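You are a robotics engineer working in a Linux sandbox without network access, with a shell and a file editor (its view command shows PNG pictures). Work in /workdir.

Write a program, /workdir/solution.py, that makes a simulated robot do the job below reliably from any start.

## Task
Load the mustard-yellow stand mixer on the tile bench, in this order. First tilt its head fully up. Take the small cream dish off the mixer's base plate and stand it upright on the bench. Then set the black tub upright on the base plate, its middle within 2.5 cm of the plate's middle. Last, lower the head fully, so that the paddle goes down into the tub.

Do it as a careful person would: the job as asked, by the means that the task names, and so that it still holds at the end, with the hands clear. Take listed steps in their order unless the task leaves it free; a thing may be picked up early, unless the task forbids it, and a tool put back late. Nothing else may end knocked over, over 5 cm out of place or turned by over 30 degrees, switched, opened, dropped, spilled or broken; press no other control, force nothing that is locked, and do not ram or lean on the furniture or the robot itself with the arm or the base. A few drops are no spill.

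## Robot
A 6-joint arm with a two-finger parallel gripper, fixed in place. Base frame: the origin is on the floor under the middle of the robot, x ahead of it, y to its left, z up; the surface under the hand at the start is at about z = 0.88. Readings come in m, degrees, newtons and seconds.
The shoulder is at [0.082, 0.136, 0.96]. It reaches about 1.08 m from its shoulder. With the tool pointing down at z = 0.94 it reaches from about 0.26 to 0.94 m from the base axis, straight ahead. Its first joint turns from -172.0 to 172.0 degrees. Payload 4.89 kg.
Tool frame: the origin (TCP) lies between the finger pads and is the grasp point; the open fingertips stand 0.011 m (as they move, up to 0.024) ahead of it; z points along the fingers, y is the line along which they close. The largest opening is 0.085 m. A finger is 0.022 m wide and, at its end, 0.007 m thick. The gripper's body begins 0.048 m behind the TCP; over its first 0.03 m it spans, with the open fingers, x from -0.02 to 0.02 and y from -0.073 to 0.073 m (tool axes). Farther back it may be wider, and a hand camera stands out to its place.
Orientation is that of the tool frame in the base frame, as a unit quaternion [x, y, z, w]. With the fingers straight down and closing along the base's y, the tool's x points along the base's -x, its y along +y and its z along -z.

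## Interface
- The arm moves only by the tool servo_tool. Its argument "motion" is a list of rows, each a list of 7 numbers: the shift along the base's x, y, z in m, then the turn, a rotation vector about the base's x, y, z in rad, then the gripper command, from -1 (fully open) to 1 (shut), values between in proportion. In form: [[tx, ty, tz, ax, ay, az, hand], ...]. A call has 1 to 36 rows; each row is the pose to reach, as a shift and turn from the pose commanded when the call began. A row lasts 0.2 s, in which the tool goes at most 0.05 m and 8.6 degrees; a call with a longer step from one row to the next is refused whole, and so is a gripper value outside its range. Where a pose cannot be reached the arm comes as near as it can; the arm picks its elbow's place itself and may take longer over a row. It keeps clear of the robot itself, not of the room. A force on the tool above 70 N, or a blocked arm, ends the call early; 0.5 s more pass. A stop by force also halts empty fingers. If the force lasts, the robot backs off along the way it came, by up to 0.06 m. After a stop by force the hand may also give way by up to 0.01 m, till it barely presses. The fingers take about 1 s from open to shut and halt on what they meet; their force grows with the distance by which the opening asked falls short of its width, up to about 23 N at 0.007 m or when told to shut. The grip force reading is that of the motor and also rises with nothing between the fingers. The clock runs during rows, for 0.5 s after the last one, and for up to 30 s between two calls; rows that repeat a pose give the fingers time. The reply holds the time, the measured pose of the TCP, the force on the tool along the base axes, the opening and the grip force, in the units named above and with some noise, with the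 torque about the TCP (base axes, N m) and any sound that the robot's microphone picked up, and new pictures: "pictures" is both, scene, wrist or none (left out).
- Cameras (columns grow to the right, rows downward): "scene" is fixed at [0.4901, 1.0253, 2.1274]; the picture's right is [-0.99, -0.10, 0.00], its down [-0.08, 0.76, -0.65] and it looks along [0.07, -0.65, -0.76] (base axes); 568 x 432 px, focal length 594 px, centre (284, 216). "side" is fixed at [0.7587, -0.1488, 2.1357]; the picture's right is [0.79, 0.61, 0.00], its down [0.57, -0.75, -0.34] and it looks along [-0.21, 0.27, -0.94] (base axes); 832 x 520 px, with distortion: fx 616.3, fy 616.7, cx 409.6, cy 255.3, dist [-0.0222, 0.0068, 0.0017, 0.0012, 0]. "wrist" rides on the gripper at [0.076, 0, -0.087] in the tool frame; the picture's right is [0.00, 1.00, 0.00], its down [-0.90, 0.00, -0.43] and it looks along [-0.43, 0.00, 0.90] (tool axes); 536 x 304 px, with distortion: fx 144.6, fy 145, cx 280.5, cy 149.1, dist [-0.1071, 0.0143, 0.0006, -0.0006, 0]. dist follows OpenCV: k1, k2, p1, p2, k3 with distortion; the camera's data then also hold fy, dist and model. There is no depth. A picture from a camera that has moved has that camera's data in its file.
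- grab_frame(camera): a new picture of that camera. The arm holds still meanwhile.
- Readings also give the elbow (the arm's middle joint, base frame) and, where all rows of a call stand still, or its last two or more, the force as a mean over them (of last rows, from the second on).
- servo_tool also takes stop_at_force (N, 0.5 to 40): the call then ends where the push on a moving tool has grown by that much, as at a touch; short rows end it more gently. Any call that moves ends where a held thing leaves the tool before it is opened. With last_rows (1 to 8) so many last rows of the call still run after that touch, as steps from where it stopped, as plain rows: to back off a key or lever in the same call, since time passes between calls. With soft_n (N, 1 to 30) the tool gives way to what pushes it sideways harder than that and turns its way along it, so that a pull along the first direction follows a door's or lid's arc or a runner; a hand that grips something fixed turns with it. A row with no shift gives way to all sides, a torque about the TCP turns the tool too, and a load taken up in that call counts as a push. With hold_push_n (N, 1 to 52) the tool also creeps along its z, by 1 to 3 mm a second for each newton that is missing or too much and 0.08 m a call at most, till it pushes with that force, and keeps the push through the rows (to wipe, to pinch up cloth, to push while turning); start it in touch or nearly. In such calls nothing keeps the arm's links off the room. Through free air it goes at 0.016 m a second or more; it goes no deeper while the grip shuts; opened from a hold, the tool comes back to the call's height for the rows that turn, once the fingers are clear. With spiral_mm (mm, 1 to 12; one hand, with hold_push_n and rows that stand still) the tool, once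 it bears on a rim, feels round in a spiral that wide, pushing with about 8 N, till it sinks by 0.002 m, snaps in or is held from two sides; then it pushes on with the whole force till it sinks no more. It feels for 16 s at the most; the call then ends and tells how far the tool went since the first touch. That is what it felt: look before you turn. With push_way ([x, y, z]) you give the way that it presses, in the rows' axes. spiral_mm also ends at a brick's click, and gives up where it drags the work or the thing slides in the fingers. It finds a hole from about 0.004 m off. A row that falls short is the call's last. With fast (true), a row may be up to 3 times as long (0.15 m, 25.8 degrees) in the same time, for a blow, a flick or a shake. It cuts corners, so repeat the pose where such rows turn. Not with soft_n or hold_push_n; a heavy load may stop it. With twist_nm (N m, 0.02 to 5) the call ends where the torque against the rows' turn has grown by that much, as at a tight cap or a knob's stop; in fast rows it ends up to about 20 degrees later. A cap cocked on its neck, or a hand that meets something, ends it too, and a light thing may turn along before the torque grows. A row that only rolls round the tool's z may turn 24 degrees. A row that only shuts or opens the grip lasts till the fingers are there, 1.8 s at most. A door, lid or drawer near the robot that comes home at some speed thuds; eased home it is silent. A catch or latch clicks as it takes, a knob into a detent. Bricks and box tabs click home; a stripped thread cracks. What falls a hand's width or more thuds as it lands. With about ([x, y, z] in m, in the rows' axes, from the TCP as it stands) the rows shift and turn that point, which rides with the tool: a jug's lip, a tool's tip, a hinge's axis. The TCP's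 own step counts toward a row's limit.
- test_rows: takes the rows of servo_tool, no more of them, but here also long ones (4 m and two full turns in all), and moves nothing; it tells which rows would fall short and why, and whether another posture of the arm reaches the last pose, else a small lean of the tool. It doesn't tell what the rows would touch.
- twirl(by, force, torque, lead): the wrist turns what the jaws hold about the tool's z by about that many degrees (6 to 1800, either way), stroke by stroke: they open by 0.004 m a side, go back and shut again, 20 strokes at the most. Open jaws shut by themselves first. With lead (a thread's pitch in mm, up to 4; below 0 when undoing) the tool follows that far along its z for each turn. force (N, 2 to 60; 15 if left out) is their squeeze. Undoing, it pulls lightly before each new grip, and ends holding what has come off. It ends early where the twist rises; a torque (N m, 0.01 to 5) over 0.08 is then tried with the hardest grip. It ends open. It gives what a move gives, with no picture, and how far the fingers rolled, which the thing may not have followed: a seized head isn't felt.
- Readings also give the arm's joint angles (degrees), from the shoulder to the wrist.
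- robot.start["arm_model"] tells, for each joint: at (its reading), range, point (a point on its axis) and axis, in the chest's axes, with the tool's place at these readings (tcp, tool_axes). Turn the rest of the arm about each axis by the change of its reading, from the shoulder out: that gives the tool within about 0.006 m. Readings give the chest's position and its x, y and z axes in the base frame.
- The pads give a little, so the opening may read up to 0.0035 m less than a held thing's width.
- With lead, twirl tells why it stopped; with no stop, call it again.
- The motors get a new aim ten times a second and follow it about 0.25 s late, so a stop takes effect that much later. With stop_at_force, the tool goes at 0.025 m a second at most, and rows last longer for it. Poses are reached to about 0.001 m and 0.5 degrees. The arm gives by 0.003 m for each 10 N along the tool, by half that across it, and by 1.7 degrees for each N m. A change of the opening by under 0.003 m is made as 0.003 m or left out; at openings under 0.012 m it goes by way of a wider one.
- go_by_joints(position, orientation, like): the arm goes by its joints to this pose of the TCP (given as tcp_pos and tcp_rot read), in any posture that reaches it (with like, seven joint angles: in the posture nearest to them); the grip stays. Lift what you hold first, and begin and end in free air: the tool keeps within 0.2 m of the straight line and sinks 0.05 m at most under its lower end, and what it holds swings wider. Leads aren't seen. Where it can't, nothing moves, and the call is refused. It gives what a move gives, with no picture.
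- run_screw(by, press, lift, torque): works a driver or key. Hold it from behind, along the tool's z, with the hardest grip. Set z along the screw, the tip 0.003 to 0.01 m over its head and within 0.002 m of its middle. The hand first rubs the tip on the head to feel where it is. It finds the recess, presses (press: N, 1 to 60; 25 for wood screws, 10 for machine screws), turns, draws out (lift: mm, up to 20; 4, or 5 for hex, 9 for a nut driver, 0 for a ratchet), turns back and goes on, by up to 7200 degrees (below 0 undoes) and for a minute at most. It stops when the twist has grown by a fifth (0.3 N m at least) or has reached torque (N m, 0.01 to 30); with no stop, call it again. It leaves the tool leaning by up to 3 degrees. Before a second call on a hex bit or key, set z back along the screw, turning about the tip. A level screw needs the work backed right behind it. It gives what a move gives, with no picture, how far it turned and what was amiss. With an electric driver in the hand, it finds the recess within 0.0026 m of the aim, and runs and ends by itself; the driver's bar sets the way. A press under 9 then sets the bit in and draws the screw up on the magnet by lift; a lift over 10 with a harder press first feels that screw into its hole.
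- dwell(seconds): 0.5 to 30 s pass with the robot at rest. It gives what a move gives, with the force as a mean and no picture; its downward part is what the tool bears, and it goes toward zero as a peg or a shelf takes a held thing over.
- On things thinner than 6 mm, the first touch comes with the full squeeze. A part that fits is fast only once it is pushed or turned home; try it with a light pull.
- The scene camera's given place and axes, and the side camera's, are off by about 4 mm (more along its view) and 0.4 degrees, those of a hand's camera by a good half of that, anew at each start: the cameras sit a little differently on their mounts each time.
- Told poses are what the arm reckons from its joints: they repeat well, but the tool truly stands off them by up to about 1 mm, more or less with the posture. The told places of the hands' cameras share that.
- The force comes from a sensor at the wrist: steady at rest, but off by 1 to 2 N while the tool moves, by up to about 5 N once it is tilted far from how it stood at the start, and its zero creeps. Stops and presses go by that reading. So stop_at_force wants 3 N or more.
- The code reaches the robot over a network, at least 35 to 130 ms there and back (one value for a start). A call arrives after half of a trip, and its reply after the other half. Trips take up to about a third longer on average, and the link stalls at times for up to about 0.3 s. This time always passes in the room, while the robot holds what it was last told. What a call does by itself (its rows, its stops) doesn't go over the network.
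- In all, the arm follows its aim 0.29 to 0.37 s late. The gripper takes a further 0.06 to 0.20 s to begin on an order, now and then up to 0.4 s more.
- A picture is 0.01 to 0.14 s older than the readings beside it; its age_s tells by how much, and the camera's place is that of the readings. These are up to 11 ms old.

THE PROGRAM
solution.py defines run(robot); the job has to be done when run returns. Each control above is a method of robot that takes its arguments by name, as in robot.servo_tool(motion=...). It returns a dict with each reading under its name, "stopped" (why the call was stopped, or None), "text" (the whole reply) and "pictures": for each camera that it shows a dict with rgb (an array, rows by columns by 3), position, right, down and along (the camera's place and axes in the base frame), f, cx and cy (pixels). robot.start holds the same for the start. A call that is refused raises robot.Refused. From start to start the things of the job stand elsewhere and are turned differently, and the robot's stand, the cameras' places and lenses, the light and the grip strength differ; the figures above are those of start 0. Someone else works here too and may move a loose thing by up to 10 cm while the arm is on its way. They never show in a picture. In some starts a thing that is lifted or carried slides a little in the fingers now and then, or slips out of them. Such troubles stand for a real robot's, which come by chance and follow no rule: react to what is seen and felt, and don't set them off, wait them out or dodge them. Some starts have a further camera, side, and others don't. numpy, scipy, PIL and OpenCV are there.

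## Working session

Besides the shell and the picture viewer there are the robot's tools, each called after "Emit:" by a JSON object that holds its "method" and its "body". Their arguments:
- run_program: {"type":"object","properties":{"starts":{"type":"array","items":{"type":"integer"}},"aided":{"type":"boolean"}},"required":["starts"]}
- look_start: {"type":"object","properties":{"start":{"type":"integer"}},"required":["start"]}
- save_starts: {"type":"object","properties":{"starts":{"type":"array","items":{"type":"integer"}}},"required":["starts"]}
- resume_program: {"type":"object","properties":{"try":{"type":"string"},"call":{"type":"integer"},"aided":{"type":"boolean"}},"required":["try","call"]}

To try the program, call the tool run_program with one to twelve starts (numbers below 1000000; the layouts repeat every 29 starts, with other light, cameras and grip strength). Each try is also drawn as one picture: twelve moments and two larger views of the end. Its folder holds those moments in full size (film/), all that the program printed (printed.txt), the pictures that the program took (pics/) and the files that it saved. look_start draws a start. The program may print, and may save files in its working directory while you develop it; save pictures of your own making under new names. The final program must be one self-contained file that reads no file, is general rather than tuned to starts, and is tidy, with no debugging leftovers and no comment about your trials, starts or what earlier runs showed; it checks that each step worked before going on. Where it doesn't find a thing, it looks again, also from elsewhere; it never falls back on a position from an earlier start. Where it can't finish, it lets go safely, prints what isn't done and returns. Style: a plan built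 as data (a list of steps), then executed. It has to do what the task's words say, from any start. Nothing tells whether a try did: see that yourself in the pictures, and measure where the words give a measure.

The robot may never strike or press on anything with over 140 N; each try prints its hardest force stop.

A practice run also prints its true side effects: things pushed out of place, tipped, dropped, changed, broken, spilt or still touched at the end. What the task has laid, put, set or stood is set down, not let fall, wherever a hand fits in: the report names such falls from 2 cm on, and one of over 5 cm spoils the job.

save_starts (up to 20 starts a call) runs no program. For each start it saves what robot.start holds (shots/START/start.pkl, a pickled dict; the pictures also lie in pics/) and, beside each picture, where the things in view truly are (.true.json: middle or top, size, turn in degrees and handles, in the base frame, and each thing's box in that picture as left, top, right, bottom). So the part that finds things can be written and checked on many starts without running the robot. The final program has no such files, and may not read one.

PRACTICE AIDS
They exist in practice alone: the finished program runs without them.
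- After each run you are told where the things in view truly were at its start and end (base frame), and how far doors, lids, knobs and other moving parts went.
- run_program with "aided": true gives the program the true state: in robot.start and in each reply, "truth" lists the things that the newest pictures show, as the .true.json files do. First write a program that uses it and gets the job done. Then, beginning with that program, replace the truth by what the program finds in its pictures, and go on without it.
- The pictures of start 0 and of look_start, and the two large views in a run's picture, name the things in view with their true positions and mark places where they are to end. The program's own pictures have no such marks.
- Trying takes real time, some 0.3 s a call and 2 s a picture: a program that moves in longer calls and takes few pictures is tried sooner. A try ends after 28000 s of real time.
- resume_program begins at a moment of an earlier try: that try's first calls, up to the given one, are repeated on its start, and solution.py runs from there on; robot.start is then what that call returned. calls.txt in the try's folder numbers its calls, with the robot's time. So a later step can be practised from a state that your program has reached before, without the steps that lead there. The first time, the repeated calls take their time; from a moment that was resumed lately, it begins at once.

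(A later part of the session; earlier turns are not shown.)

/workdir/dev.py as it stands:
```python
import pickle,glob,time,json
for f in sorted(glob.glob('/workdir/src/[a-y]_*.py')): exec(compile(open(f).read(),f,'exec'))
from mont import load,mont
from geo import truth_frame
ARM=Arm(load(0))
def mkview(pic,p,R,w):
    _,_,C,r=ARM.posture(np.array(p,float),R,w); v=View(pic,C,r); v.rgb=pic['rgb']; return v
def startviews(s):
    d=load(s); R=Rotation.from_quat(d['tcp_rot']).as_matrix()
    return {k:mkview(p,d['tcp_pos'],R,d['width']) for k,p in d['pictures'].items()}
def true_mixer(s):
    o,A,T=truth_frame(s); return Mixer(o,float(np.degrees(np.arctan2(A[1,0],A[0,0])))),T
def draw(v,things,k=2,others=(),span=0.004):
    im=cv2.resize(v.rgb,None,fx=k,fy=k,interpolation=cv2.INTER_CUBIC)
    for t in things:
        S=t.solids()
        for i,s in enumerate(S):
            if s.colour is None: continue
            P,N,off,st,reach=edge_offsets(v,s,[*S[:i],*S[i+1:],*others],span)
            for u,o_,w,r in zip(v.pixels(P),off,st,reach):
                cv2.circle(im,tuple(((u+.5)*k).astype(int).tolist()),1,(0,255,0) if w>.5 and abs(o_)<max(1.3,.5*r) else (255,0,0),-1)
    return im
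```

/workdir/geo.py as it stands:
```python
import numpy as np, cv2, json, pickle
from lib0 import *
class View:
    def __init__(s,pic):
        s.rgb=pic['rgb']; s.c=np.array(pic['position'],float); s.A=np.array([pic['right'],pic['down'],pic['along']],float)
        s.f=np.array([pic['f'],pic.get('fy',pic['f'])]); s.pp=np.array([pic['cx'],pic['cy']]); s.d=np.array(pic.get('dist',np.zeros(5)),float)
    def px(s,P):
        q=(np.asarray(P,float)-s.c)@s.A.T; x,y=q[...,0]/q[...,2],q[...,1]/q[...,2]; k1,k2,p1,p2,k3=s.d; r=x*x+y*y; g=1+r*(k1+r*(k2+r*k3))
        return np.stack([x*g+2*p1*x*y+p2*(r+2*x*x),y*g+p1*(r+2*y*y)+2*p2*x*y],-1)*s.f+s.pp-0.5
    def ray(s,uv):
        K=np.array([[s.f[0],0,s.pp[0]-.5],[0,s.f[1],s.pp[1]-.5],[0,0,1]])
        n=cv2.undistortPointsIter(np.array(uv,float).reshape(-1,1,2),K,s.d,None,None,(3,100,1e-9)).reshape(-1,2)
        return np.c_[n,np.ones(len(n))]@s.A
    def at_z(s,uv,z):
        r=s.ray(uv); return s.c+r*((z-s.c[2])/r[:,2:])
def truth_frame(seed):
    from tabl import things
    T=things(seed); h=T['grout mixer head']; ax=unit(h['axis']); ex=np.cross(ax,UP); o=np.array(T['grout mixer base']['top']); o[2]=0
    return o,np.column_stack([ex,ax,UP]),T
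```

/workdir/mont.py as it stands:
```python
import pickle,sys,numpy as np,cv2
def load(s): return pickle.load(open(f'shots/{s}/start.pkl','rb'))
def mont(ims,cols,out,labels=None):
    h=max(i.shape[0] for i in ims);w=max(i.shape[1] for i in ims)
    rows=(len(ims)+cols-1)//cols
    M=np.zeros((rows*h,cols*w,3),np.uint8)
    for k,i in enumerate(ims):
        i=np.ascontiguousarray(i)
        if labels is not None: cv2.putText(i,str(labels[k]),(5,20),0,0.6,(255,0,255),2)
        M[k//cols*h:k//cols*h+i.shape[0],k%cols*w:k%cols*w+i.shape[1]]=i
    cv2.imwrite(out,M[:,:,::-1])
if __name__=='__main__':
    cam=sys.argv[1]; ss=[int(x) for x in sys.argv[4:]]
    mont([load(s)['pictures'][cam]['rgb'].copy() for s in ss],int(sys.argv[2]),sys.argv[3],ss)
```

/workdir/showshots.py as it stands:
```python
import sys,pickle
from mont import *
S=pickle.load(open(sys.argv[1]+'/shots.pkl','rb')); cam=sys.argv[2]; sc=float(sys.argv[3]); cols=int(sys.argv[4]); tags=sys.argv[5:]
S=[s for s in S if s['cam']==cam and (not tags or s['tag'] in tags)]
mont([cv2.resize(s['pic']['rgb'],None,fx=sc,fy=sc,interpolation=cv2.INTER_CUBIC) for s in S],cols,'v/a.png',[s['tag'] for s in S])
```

View /workdir/start0/pics/000_scene.png

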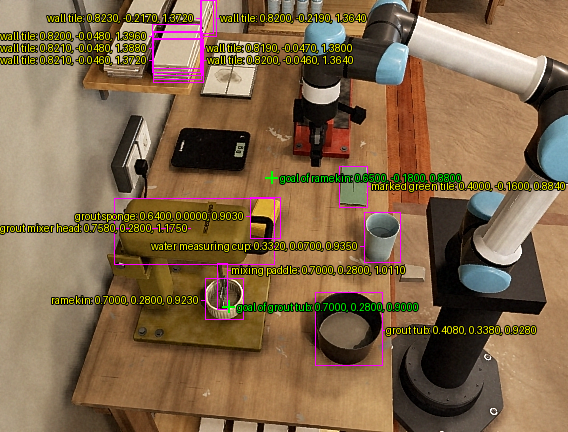

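View /workdir/start0/pics/000_side.png

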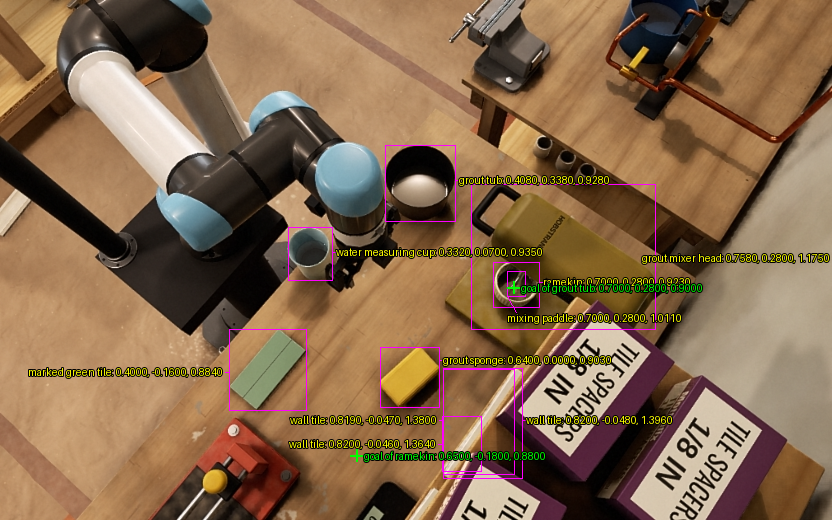

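```bash
cd /workdir && cat tabl.py && python3 tabl.py | head -40; python3 showshots.py runs/004_start0 wrist 1.0 3
```

```text
import json,pickle,glob,numpy as np
def things(s):
    T={}
    for f in glob.glob(f'shots/{s}/pics/*.true.json'):
        for t in json.load(open(f))['things']:
            T.setdefault(t['name'],t)
    return T
if __name__=='__main__':
  for s in range(40):
    T=things(s); d=pickle.load(open(f'shots/{s}/start.pkl','rb'))
    h=T.get('grout mixer head');r=T.get('ramekin');t=T.get('grout tub');b=T.get('grout mixer base');be=T.get('tile bench top')
    print(s,'H',h['handles'][0],h['pivot'],h['axis'],h['shut_open'],h['now'],'| B',b['top'],b['size'],b['yaw'],'| R',r and r['centre'],r and r['size'],'| T',t and t['centre'],t and t['size'],'| bench',be['top'],be['yaw'], d['tcp_pos'])
0 H [0.59, 0.28, 1.18] [0.89, 0.28, 1.13] [0.0, 1.0, 0.0] [0.0, 65.0] -0.0 | B [0.7, 0.28, 0.9] [0.17, 0.17] -90.0 | R [0.7, 0.28, 0.923] [0.09, 0.088, 0.046] | T [0.408, 0.338, 0.928] [0.148, 0.144, 0.095] | bench [0.65, -0.18, 0.88] -90.0 [0.5052, 0.0635, 1.2297]
1 H [0.59, 0.28, 1.18] [0.89, 0.28, 1.13] [0.0, 1.0, 0.0] [0.0, 65.0] -0.0 | B [0.7, 0.28, 0.9] [0.17, 0.17] -90.0 | R [0.7, 0.28, 0.923] [0.09, 0.088, 0.046] | T [0.406, 0.315, 0.928] [0.148, 0.144, 0.095] | bench [0.65, -0.18, 0.88] -90.0 [0.505, 0.0618, 1.2298]
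2 H [0.59, 0.38, 1.18] [0.89, 0.38, 1.13] [0.0, 1.0, 0.0] [0.0, 65.0] -0.0 | B [0.7, 0.38, 0.9] [0.17, 0.17] -90.0 | R [0.7, 0.38, 0.923] [0.09, 0.088, 0.046] | T [0.481, 0.5, 0.928] [0.148, 0.144, 0.095] | bench [0.65, -0.08, 0.88] -90.0 [0.5115, 0.125, 1.2292]
3 H [0.59, 0.33, 1.18] [0.89, 0.33, 1.13] [0.0, 1.0, 0.0] [0.0, 65.0] -0.0 | B [0.7, 0.33, 0.9] [0.17, 0.17] -90.0 | R [0.7, 0.33, 0.923] [0.09, 0.088, 0.046] | T [0.512, 0.505, 0.928] [0.148, 0.144, 0.095] | bench [0.65, -0.13, 0.88] -90.0 [0.5102, 0.0999, 1.2292]
4 H [0.615, -0.219, 1.18] [0.827, -0.431, 1.13] [0.71, 0.71, 0.0] [0.0, 65.0] -0.0 | B [0.693, -0.297, 0.9] [0.17, 0.17] -135.0 | R [0.693, -0.297, 0.923] [0.09, 0.088, 0.046] | T [0.575, 0.023, 0.928] [0.148, 0.144, 0.095] | bench [0.332, -0.587, 0.88] -135.0 [0.5107, 0.1684, 1.2295]
5 H [0.615, -0.219, 1.18] [0.827, -0.431, 1.13] [0.71, 0.71, 0.0] [0.0, 65.0] -0.0 | B [0.693, -0.297, 0.9] [0.17, 0.17] -135.0 | R [0.693, -0.297, 0.923] [0.09, 0.088, 0.046] | T [0.622, 0.033, 0.928] [0.148, 0.144, 0.095] | bench [0.332, -0.587, 0.88] -135.0 [0.5103, 0.1713, 1.2295]
6 H [0.59, 0.28, 1.18] [0.89, 0.28, 1.13] [0.0, 1.0, 0.0] [0.0, 65.0] -0.0 | B [0.7, 0.28, 0.9] [0.17, 0.17] -90.0 | R [0.7, 0.28, 0.923] [0.09, 0.088, 0.046] | T [0.52, 0.381, 0.928] [0.148, 0.144, 0.095] | bench [0.65, -0.18, 0.88] -90.0 [0.5055, 0.0641, 1.2299]
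7 H [0.686, -0.148, 1.18] [0.898, -0.361, 1.13] [0.71, 0.71, 0.0] [0.0, 65.0] -0.0 | B [0.764, -0.226, 0.9] [0.17, 0.17] -135.0 | R [0.764, -0.226, 0.923] [0.09, 0.088, 0.046] | T [0.503, -0.066, 0.928] [0.148, 0.144, 0.095] | bench [0.403, -0.516, 0.88] -135.0 [0.5057, 0.2098, 1.2295]
8 H [0.64, 0.48, 1.18] [0.94, 0.48, 1.13] [0.0, 1.0, 0.0] [0.0, 65.0] -0.0 | B [0.75, 0.48, 0.9] [0.17, 0.17] -90.0 | R [0.75, 0.48, 0.923] [0.09, 0.088, 0.046] | T [0.493, 0.59, 0.928] [0.148, 0.144, 0.095] | bench [0.7, 0.02, 0.88] -90.0 [0.5107, 0.1631, 1.2292]
9 H [0.64, 0.33, 1.18] [0.94, 0.33, 1.13] [0.0, 1.0, 0.0] [0.0, 65.0] -0.0 | B [0.75, 0.33, 0.9] [0.17, 0.17] -90.0 | R [0.75, 0.33, 0.923] [0.09, 0.088, 0.046] | T [0.523, 0.329, 0.928] [0.148, 0.144, 0.095] | bench [0.7, -0.13, 0.88] -90.0 [0.5074, 0.0759, 1.2295]
10 H [0.651, -0.184, 1.18] [0.863, -0.396, 1.13] [0.71, 0.71, 0.0] [0.0, 65.0] -0.0 | B [0.728, -0.262, 0.9] [0.17, 0.17] -135.0 | R [0.728, -0.262, 0.923] [0.09, 0.088, 0.046] | T [0.565, 0.008, 0.928] [0.148, 0.144, 0.095] | bench [0.368, -0.552, 0.88] -135.0 [0.3798, 0.1776, 1.2292]
11 H [0.59, 0.38, 1.18] [0.89, 0.38, 1.13] [0.0, 1.0, 0.0] [0.0, 65.0] -0.0 | B [0.7, 0.38, 0.9] [0.17, 0.17] -90.0 | R [0.7, 0.38, 0.923] [0.09, 0.088, 0.046] | T [0.387, 0.512, 0.928] [0.148, 0.144, 0.095] | bench [0.65, -0.08, 0.88] -90.0 [0.5115, 0.13, 1.2299]
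12 H [0.615, -0.219, 1.18] [0.827, -0.431, 1.13] [0.71, 0.71, 0.0] [0.0, 65.0] -0.0 | B [0.693, -0.297, 0.9] [0.17, 0.17] -135.0 | R [0.693, -0.297, 0.923] [0.09, 0.088, 0.046] | T [0.483, -0.271, 0.928] [0.148, 0.144, 0.095] | bench [0.332, -0.587, 0.88] -135.0 [0.5119, 0.14, 1.2295]
13 H [0.721, -0.113, 1.18] [0.933, -0.325, 1.13] [0.71, 0.71, 0.0] [0.0, 65.0] -0.0 | B [0.799, -0.191, 0.9] [0.17, 0.17] -135.0 | R [0.799, -0.191, 0.923] [0.09, 0.088, 0.046] | T [0.634, 0.124, 0.928] [0.148, 0.144, 0.095] | bench [0.438, -0.481, 0.88] -135.0 [0.4979, 0.0277, 1.2297]
14 H [0.54, 0.43, 1.18] [0.84, 0.43, 1.13] [0.0, 1.0, 0.0] [0.0, 65.0] -0.0 | B [0.65, 0.43, 0.9] [0.17, 0.17] -90.0 | R [0.65, 0.43, 0.923] [0.09, 0.088, 0.046] | T [0.424, 0.512, 0.928] [0.148, 0.144, 0.095] | bench [0.6, -0.03, 0.88] -90.0 [0.5104, 0.1652, 1.2295]
15 H [0.686, -0.148, 1.18] [0.898, -0.361, 1.13] [0.71, 0.71, 0.0] [0.0, 65.0] -0.0 | B [0.764, -0.226, 0.9] [0.17, 0.17] -135.0 | R [0.764, -0.226, 0.923] [0.09, 0.088, 0.046] | T [0.658, 0.105, 0.928] [0.148, 0.144, 0.095] | bench [0.403, -0.516, 0.88] -135.0 [0.3757, 0.2027, 1.2293]
16 H [0.219, 0.686, 1.18] [0.431, 0.898, 1.13] [-0.71, 0.71, 0.0] [0.0, 65.0] -0.0 | B [0.297, 0.764, 0.9] [0.17, 0.17] -45.0 | R [0.297, 0.764, 0.923] [0.09, 0.088, 0.046] | T [0.028, 0.747, 0.928] [0.148, 0.144, 0.095] | bench [0.587, 0.403, 0.88] -45.0 [0.377, 0.1947, 1.2297]
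17 H [0.615, -0.219, 1.18] [0.827, -0.431, 1.13] [0.71, 0.71, 0.0] [0.0, 65.0] -0.0 | B [0.693, -0.297, 0.9] [0.17, 0.17] -135.0 | R [0.693, -0.297, 0.923] [0.09, 0.088, 0.046] | T [0.581, -0.018, 0.928] [0.148, 0.144, 0.095] | bench [0.332, -0.587, 0.88] -135.0 [0.5108, 0.1648, 1.2296]
18 H [0.792, -0.113, 1.18] [1.004, -0.325, 1.13] [0.71, 0.71, 0.0] [0.0, 65.0] -0.0 | B [0.87, -0.191, 0.9] [0.17, 0.17] -135.0 | R [0.87, -0.191, 0.923] [0.09, 0.088, 0.046] | T [0.862, 0.04, 0.928] [0.148, 0.144, 0.095] | bench [0.509, -0.481, 0.88] -135.0 [0.4995, 0.0335, 1.2294]
19 H [0.59, 0.28, 1.18] [0.89, 0.28, 1.13] [0.0, 1.0, 0.0] [0.0, 65.0] -0.0 | B [0.7, 0.28, 0.9] [0.17, 0.17] -90.0 | R [0.7, 0.28, 0.923] [0.09, 0.088, 0.046] | T [0.458, 0.212, 0.928] [0.148, 0.144, 0.095] | bench [0.65, -0.18, 0.88] -90.0 [0.5035, 0.0506, 1.2301]
20 H [0.69, 0.38, 1.18] [0.99, 0.38, 1.13] [0.0, 1.0, 0.0] [0.0, 65.0] -0.0 | B [0.8, 0.38, 0.9] [0.17, 0.17] -90.0 | R [0.8, 0.38, 0.923] [0.09, 0.088, 0.046] | T [0.683, 0.559, 0.928] [0.148, 0.144, 0.095] | bench [0.75, -0.08, 0.88] -90.0 [0.5102, 0.1008, 1.2294]
21 H [0.615, -0.219, 1.18] [0.827, -0.431, 1.13] [0.71, 0.71, 0.0] [0.0, 65.0] -0.0 | B [0.693, -0.297, 0.9] [0.17, 0.17] -135.0 | R [0.693, -0.297, 0.923] [0.09, 0.088, 0.046] | T [0.489, -0.118, 0.928] [0.148, 0.144, 0.095] | bench [0.332, -0.587, 0.88] -135.0 [0.5112, 0.1531, 1.2296]
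22 H [0.615, -0.219, 1.18] [0.827, -0.431, 1.13] [0.71, 0.71, 0.0] [0.0, 65.0] -0.0 | B [0.693, -0.297, 0.9] [0.17, 0.17] -135.0 | R [0.693, -0.297, 0.923] [0.09, 0.088, 0.046] | T [0.67, 0.009, 0.928] [0.148, 0.144, 0.095] | bench [0.332, -0.587, 0.88] -135.0 [0.5102, 0.172, 1.2291]
23 H [0.615, -0.219, 1.18] [0.827, -0.431, 1.13] [0.71, 0.71, 0.0] [0.0, 65.0] -0.0 | B [0.693, -0.297, 0.9] [0.17, 0.17] -135.0 | R [0.693, -0.297, 0.923] [0.09, 0.088, 0.046] | T [0.517, -0.138, 0.928] [0.148, 0.144, 0.095] | bench [0.332, -0.587, 0.88] -135.0 [0.5113, 0.1519, 1.2289]
24 H [0.219, 0.686, 1.18] [0.431, 0.898, 1.13] [-0.71, 0.71, 0.0] [0.0, 65.0] -0.0 | B [0.297, 0.764, 0.9] [0.17, 0.17] -45.0 | R [0.297, 0.764, 0.923] [0.09, 0.088, 0.046] | T [0.05, 0.709, 0.928] [0.148, 0.144, 0.095] | bench [0.587, 0.403, 0.88] -45.0 [0.3771, 0.1925, 1.2295]
25 H [0.615, -0.219, 1.18] [0.827, -0.431, 1.13] [0.71, 0.71, 0.0] [0.0, 65.0] -0.0 | B [0.693, -0.297, 0.9] [0.17, 0.17] -135.0 | R [0.693, -0.297, 0.923] [0.09, 0.088, 0.046] | T [0.525, 0.003, 0.928] [0.148, 0.144, 0.095] | bench [0.332, -0.587, 0.88] -135.0 [0.5107, 0.1649, 1.2294]
26 H [0.686, -0.219, 1.18] [0.898, -0.431, 1.13] [0.71, 0.71, 0.0] [0.0, 65.0] -0.0 | B [0.764, -0.297, 0.9] [0.17, 0.17] -135.0 | R [0.764, -0.297, 0.923] [0.09, 0.088, 0.046] | T [0.636, -0.121, 0.928] [0.148, 0.144, 0.095] | bench [0.403, -0.587, 0.88] -135.0 [0.5098, 0.1741, 1.2295]
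27 H [0.686, -0.148, 1.18] [0.898, -0.361, 1.13] [0.71, 0.71, 0.0] [0.0, 65.0] -0.0 | B [0.764, -0.226, 0.9] [0.17, 0.17] -135.0 | R [0.764, -0.226, 0.923] [0.09, 0.088, 0.046] | T [0.574, 0.027, 0.928] [0.148, 0.144, 0.095] | bench [0.403, -0.516, 0.88] -135.0 [0.3768, 0.1965, 1.2297]
28 H [0.686, -0.219, 1.18] [0.898, -0.431, 1.13] [0.71, 0.71, 0.0] [0.0, 65.0] -0.0 | B [0.764, -0.297, 0.9] [0.17, 0.17] -135.0 | R [0.764, -0.297, 0.923] [0.09, 0.088, 0.046] | T [0.649, -0.016, 0.928] [0.148, 0.144, 0.095] | bench [0.403, -0.587, 0.88] -135.0 [0.5096, 0.183, 1.2294]
29 H [0.59, 0.28, 1.18] [0.89, 0.28, 1.13] [0.0, 1.0, 0.0] [0.0, 65.0] -0.0 | B [0.7, 0.28, 0.9] [0.17, 0.17] -90.0 | R [0.7, 0.28, 0.923] [0.09, 0.088, 0.046] | T [0.408, 0.338, 0.928] [0.148, 0.144, 0.095] | bench [0.65, -0.18, 0.88] -90.0 [0.5054, 0.063, 1.2302]
30 H [0.59, 0.28, 1.18] [0.89, 0.28, 1.13] [0.0, 1.0, 0.0] [0.0, 65.0] -0.0 | B [0.7, 0.28, 0.9] [0.17, 0.17] -90.0 | R [0.7, 0.28, 0.923] [0.09, 0.088, 0.046] | T [0.406, 0.315, 0.928] [0.148, 0.144, 0.095] | bench [0.65, -0.18, 0.88] -90.0 [0.5053, 0.0619, 1.2305]
31 H [0.59, 0.38, 1.18] [0.89, 0.38, 1.13] [0.0, 1.0, 0.0] [0.0, 65.0] -0.0 | B [0.7, 0.38, 0.9] [0.17, 0.17] -90.0 | R [0.7, 0.38, 0.923] [0.09, 0.088, 0.046] | T [0.481, 0.5, 0.928] [0.148, 0.144, 0.095] | bench [0.65, -0.08, 0.88] -90.0 [0.5114, 0.1253, 1.2298]
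32 H [0.59, 0.33, 1.18] [0.89, 0.33, 1.13] [0.0, 1.0, 0.0] [0.0, 65.0] -0.0 | B [0.7, 0.33, 0.9] [0.17, 0.17] -90.0 | R [0.7, 0.33, 0.923] [0.09, 0.088, 0.046] | T [0.512, 0.505, 0.928] [0.148, 0.144, 0.095] | bench [0.65, -0.13, 0.88] -90.0 [0.5103, 0.1001, 1.2297]
33 H [0.615, -0.219, 1.18] [0.827, -0.431, 1.13] [0.71, 0.71, 0.0] [0.0, 65.0] -0.0 | B [0.693, -0.297, 0.9] [0.17, 0.17] -135.0 | R [0.693, -0.297, 0.923] [0.09, 0.088, 0.046] | T [0.575, 0.023, 0.928] [0.148, 0.144, 0.095] | bench [0.332, -0.587, 0.88] -135.0 [0.5103, 0.1688, 1.2293]
34 H [0.615, -0.219, 1.18] [0.827, -0.431, 1.13] [0.71, 0.71, 0.0] [0.0, 65.0] -0.0 | B [0.693, -0.297, 0.9] [0.17, 0.17] -135.0 | R [0.693, -0.297, 0.923] [0.09, 0.088, 0.046] | T [0.622, 0.033, 0.928] [0.148, 0.144, 0.095] | bench [0.332, -0.587, 0.88] -135.0 [0.5104, 0.1712, 1.2295]
35 H [0.59, 0.28, 1.18] [0.89, 0.28, 1.13] [0.0, 1.0, 0.0] [0.0, 65.0] -0.0 | B [0.7, 0.28, 0.9] [0.17, 0.17] -90.0 | R [0.7, 0.28, 0.923] [0.09, 0.088, 0.046] | T [0.52, 0.381, 0.928] [0.148, 0.144, 0.095] | bench [0.65, -0.18, 0.88] -90.0 [0.5053, 0.064, 1.2297]
36 H [0.686, -0.148, 1.18] [0.898, -0.361, 1.13] [0.71, 0.71, 0.0] [0.0, 65.0] -0.0 | B [0.764, -0.226, 0.9] [0.17, 0.17] -135.0 | R [0.764, -0.226, 0.923] [0.09, 0.088, 0.046] | T [0.503, -0.066, 0.928] [0.148, 0.144, 0.095] | bench [0.403, -0.516, 0.88] -135.0 [0.5063, 0.2091, 1.2289]
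37 H [0.64, 0.48, 1.18] [0.94, 0.48, 1.13] [0.0, 1.0, 0.0] [0.0, 65.0] -0.0 | B [0.75, 0.48, 0.9] [0.17, 0.17] -90.0 | R [0.75, 0.48, 0.923] [0.09, 0.088, 0.046] | T [0.493, 0.59, 0.928] [0.148, 0.144, 0.095] | bench [0.7, 0.02, 0.88] -90.0 [0.511, 0.1623, 1.2297]
38 H [0.64, 0.33, 1.18] [0.94, 0.33, 1.13] [0.0, 1.0, 0.0] [0.0, 65.0] -0.0 | B [0.75, 0.33, 0.9] [0.17, 0.17] -90.0 | R [0.75, 0.33, 0.923] [0.09, 0.088, 0.046] | T [0.523, 0.329, 0.928] [0.148, 0.144, 0.095] | bench [0.7, -0.13, 0.88] -90.0 [0.5075, 0.0755, 1.2297]
39 H [0.651, -0.184, 1.18] [0.863, -0.396, 1.13] [0.71, 0.71, 0.0] [0.0, 65.0] -0.0 | B [0.728, -0.262, 0.9] [0.17, 0.17] -135.0 | R [0.728, -0.262, 0.923] [0.09, 0.088, 0.046] | T [0.565, 0.008, 0.928] [0.148, 0.144, 0.095] | bench [0.368, -0.552, 0.88] -135.0 [0.5082, 0.1934, 1.2289]
```

View /workdir/v/a.png

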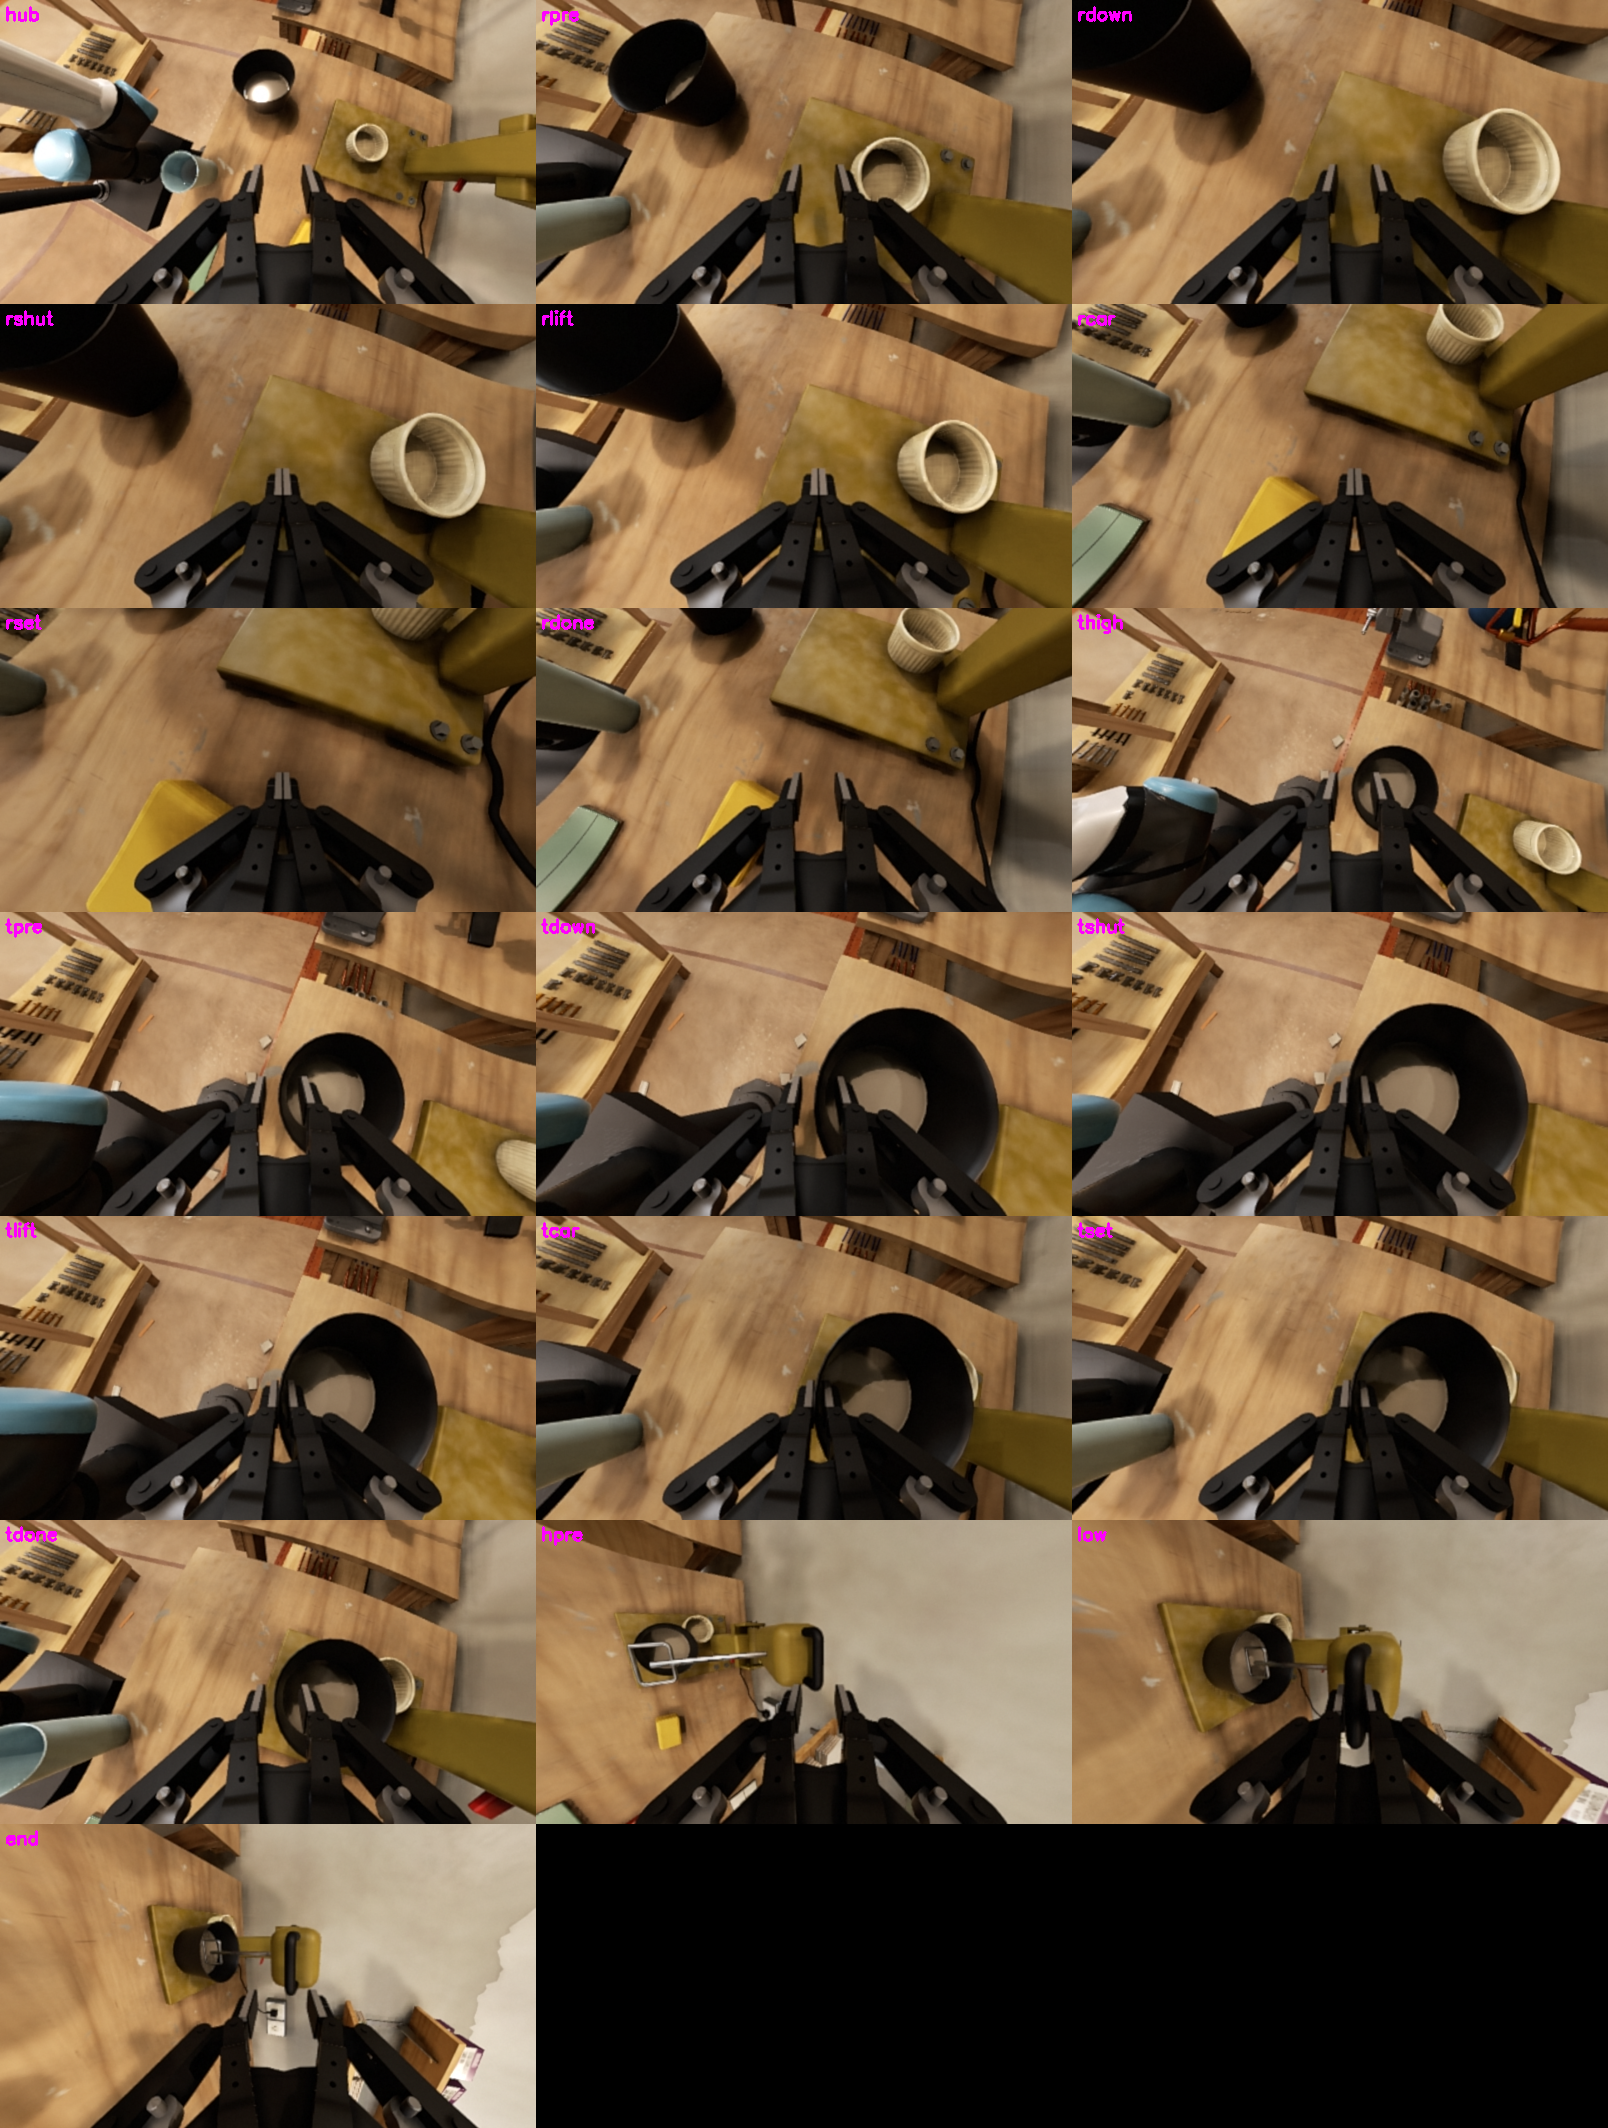

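```bash
cd /workdir && python3 -c "
import pickle
for s in pickle.load(open('runs/004_start0/shots.pkl','rb'))[:6]:
    print(s['tag'],s['cam'],s['pic'].get('age_s'),[ (t['name'],t['centre']) for t in s['truth'] if t['name'] in('ramekin','grout tub')], list(s['pic'].keys()))
"; head -30 runs/004_start0/calls.txt | cut -c1-200; python3 t2.py; python3 ov2.py
```

```text
hub wrist 0.027 [('ramekin', [0.7, 0.28, 0.923]), ('grout tub', [0.408, 0.338, 0.928])] ['position', 'right', 'down', 'along', 'f', 'cx', 'cy', 'fy', 'dist', 'model', 'age_s', 'rgb']
rpre wrist 0.037 [('ramekin', [0.748, 0.311, 0.923]), ('grout tub', [0.408, 0.338, 0.928])] ['position', 'right', 'down', 'along', 'f', 'cx', 'cy', 'fy', 'dist', 'model', 'age_s', 'rgb']
rpre scene 0.08 [('ramekin', [0.753, 0.315, 0.923]), ('grout tub', [0.408, 0.338, 0.928])] ['position', 'right', 'down', 'along', 'f', 'cx', 'cy', 'age_s', 'rgb']
rdown wrist 0.053 [('ramekin', [0.782, 0.334, 0.923]), ('grout tub', [0.408, 0.338, 0.928])] ['position', 'right', 'down', 'along', 'f', 'cx', 'cy', 'fy', 'dist', 'model', 'age_s', 'rgb']
rshut wrist 0.042 [('ramekin', [0.782, 0.334, 0.923]), ('grout tub', [0.408, 0.338, 0.928])] ['position', 'right', 'down', 'along', 'f', 'cx', 'cy', 'fy', 'dist', 'model', 'age_s', 'rgb']
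rlift wrist 0.033 [('ramekin', [0.782, 0.334, 0.923]), ('grout tub', [0.408, 0.338, 0.928])] ['position', 'right', 'down', 'along', 'f', 'cx', 'cy', 'fy', 'dist', 'model', 'age_s', 'rgb']
1 1.1 s servo_tool
2 1.2 s grab_frame
3 2.9 s servo_tool
4 2.9 s grab_frame
5 4.4 s servo_tool
6 4.5 s grab_frame
7 4.5 s grab_frame
8 6.1 s servo_tool
9 9.6 s servo_tool
10 9.6 s grab_frame
11 9.7 s grab_frame
12 11.2 s servo_tool
13 12.3 s servo_tool
14 12.4 s grab_frame
15 15.2 s servo_tool
16 15.4 s grab_frame
17 16.9 s servo_tool
18 16.9 s grab_frame
19 17.0 s grab_frame
20 18.3 s servo_tool
21 19.9 s servo_tool
22 21.3 s servo_tool
23 22.6 s servo_tool
24 23.9 s servo_tool
25 24.0 s grab_frame
26 25.4 s servo_tool
27 26.7 s servo_tool
28 28.0 s servo_tool
29 29.3 s servo_tool
30 30.7 s servo_tool
p30 [3.9 1.4] 0.2 -0.16 0.64 1.19
pre12 [ 5.7 -3.3] -0.06 -0.15 0.71 1.29
pre5 [ 5.  -2.9] -0.3 -0.07 0.71 1.28
after [ 3.4 -2.5] -0.6 -0.34 0.86 1.14
hpre [ 3.6 -3.1] -0.42 -0.47 0.86 1.17
end [ 5.4 -3.2] -0.13 -0.0 0.55 1.06
hub [ 2.6 -3.8] 0.84 2.0 0.94 0.9
rpre [ 4.4 -2.5] 1.08 2.0 0.69 0.4
hub dish 0.8 [1.3 0.5] 0.64
hub tub 0.49 [ 4.7 -2.8] 0.53
rpre dish 0.84 [-40.5 -27.8] 0.58
rpre tub 0.31 [ 9. -1.] 0.34
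rdown dish 0.76 [ 0.5 -1. ] 0.28
thigh tub 0.94 [ 1.5 -0.6] 0.37
thigh dish 0.94 [ 2.4 -1.1] 0.25
tpre tub 1.0 [ 1.1 -0.7] 0.21
tdown tub 0.9 [ 0.5 -1. ] 0.17
tdone tub 0.93 [ 1.  -0.5] 0.32
hpre tub 0.73 [ 3.2 -1.7] 0.3
end tub 0.77 [ 8.  -3.7] 0.21
hpre dish 0.39 [3.9 0.2] 0.23
down1 tub 0.5 [1.5 2.2] 0.49
p40 tub 0.15 [ 264.7 -387.8] 0.24
rcar tub 0.0 [ 379.4 -229.8] 0.17
tpre dish 0.14 [-607.4  -65. ] 0.22
tshut [-2.6 -8.5  9.2] 5.7 [0.07 0.07 1.  ] 0 0.883 [0.88, 0.975] 0.95 0.29
tlift [ 0.6 -3.8  4.6] 9.4 [0.15 0.06 0.99] 8 0.903 [0.897, 1.016] 0.91 0.38
tcar [ 1.9  2.1 -3.8] 5.1 [ 0.09 -0.02  1.  ] 7 0.901 [0.9, 1.016] 0.97 0.36
tset [ 1.5  1.8 -3.3] 4.6 [ 0.08 -0.02  1.  ] 6 0.898 [0.897, 1.011] 0.93 0.36
{'base': array([0.0601, 0.    , 0.9601]), 'upper': np.float64(0.4250375707598303), 'fore': np.float64(0.3920763782415388), 'shoulder_offset': np.float64(0.13797004), 'wrist_offset': np.float64(0.13399992), 'wrist': np.float64(0.09994184), 'hand': np.float64(0.24205079000000004)}
```

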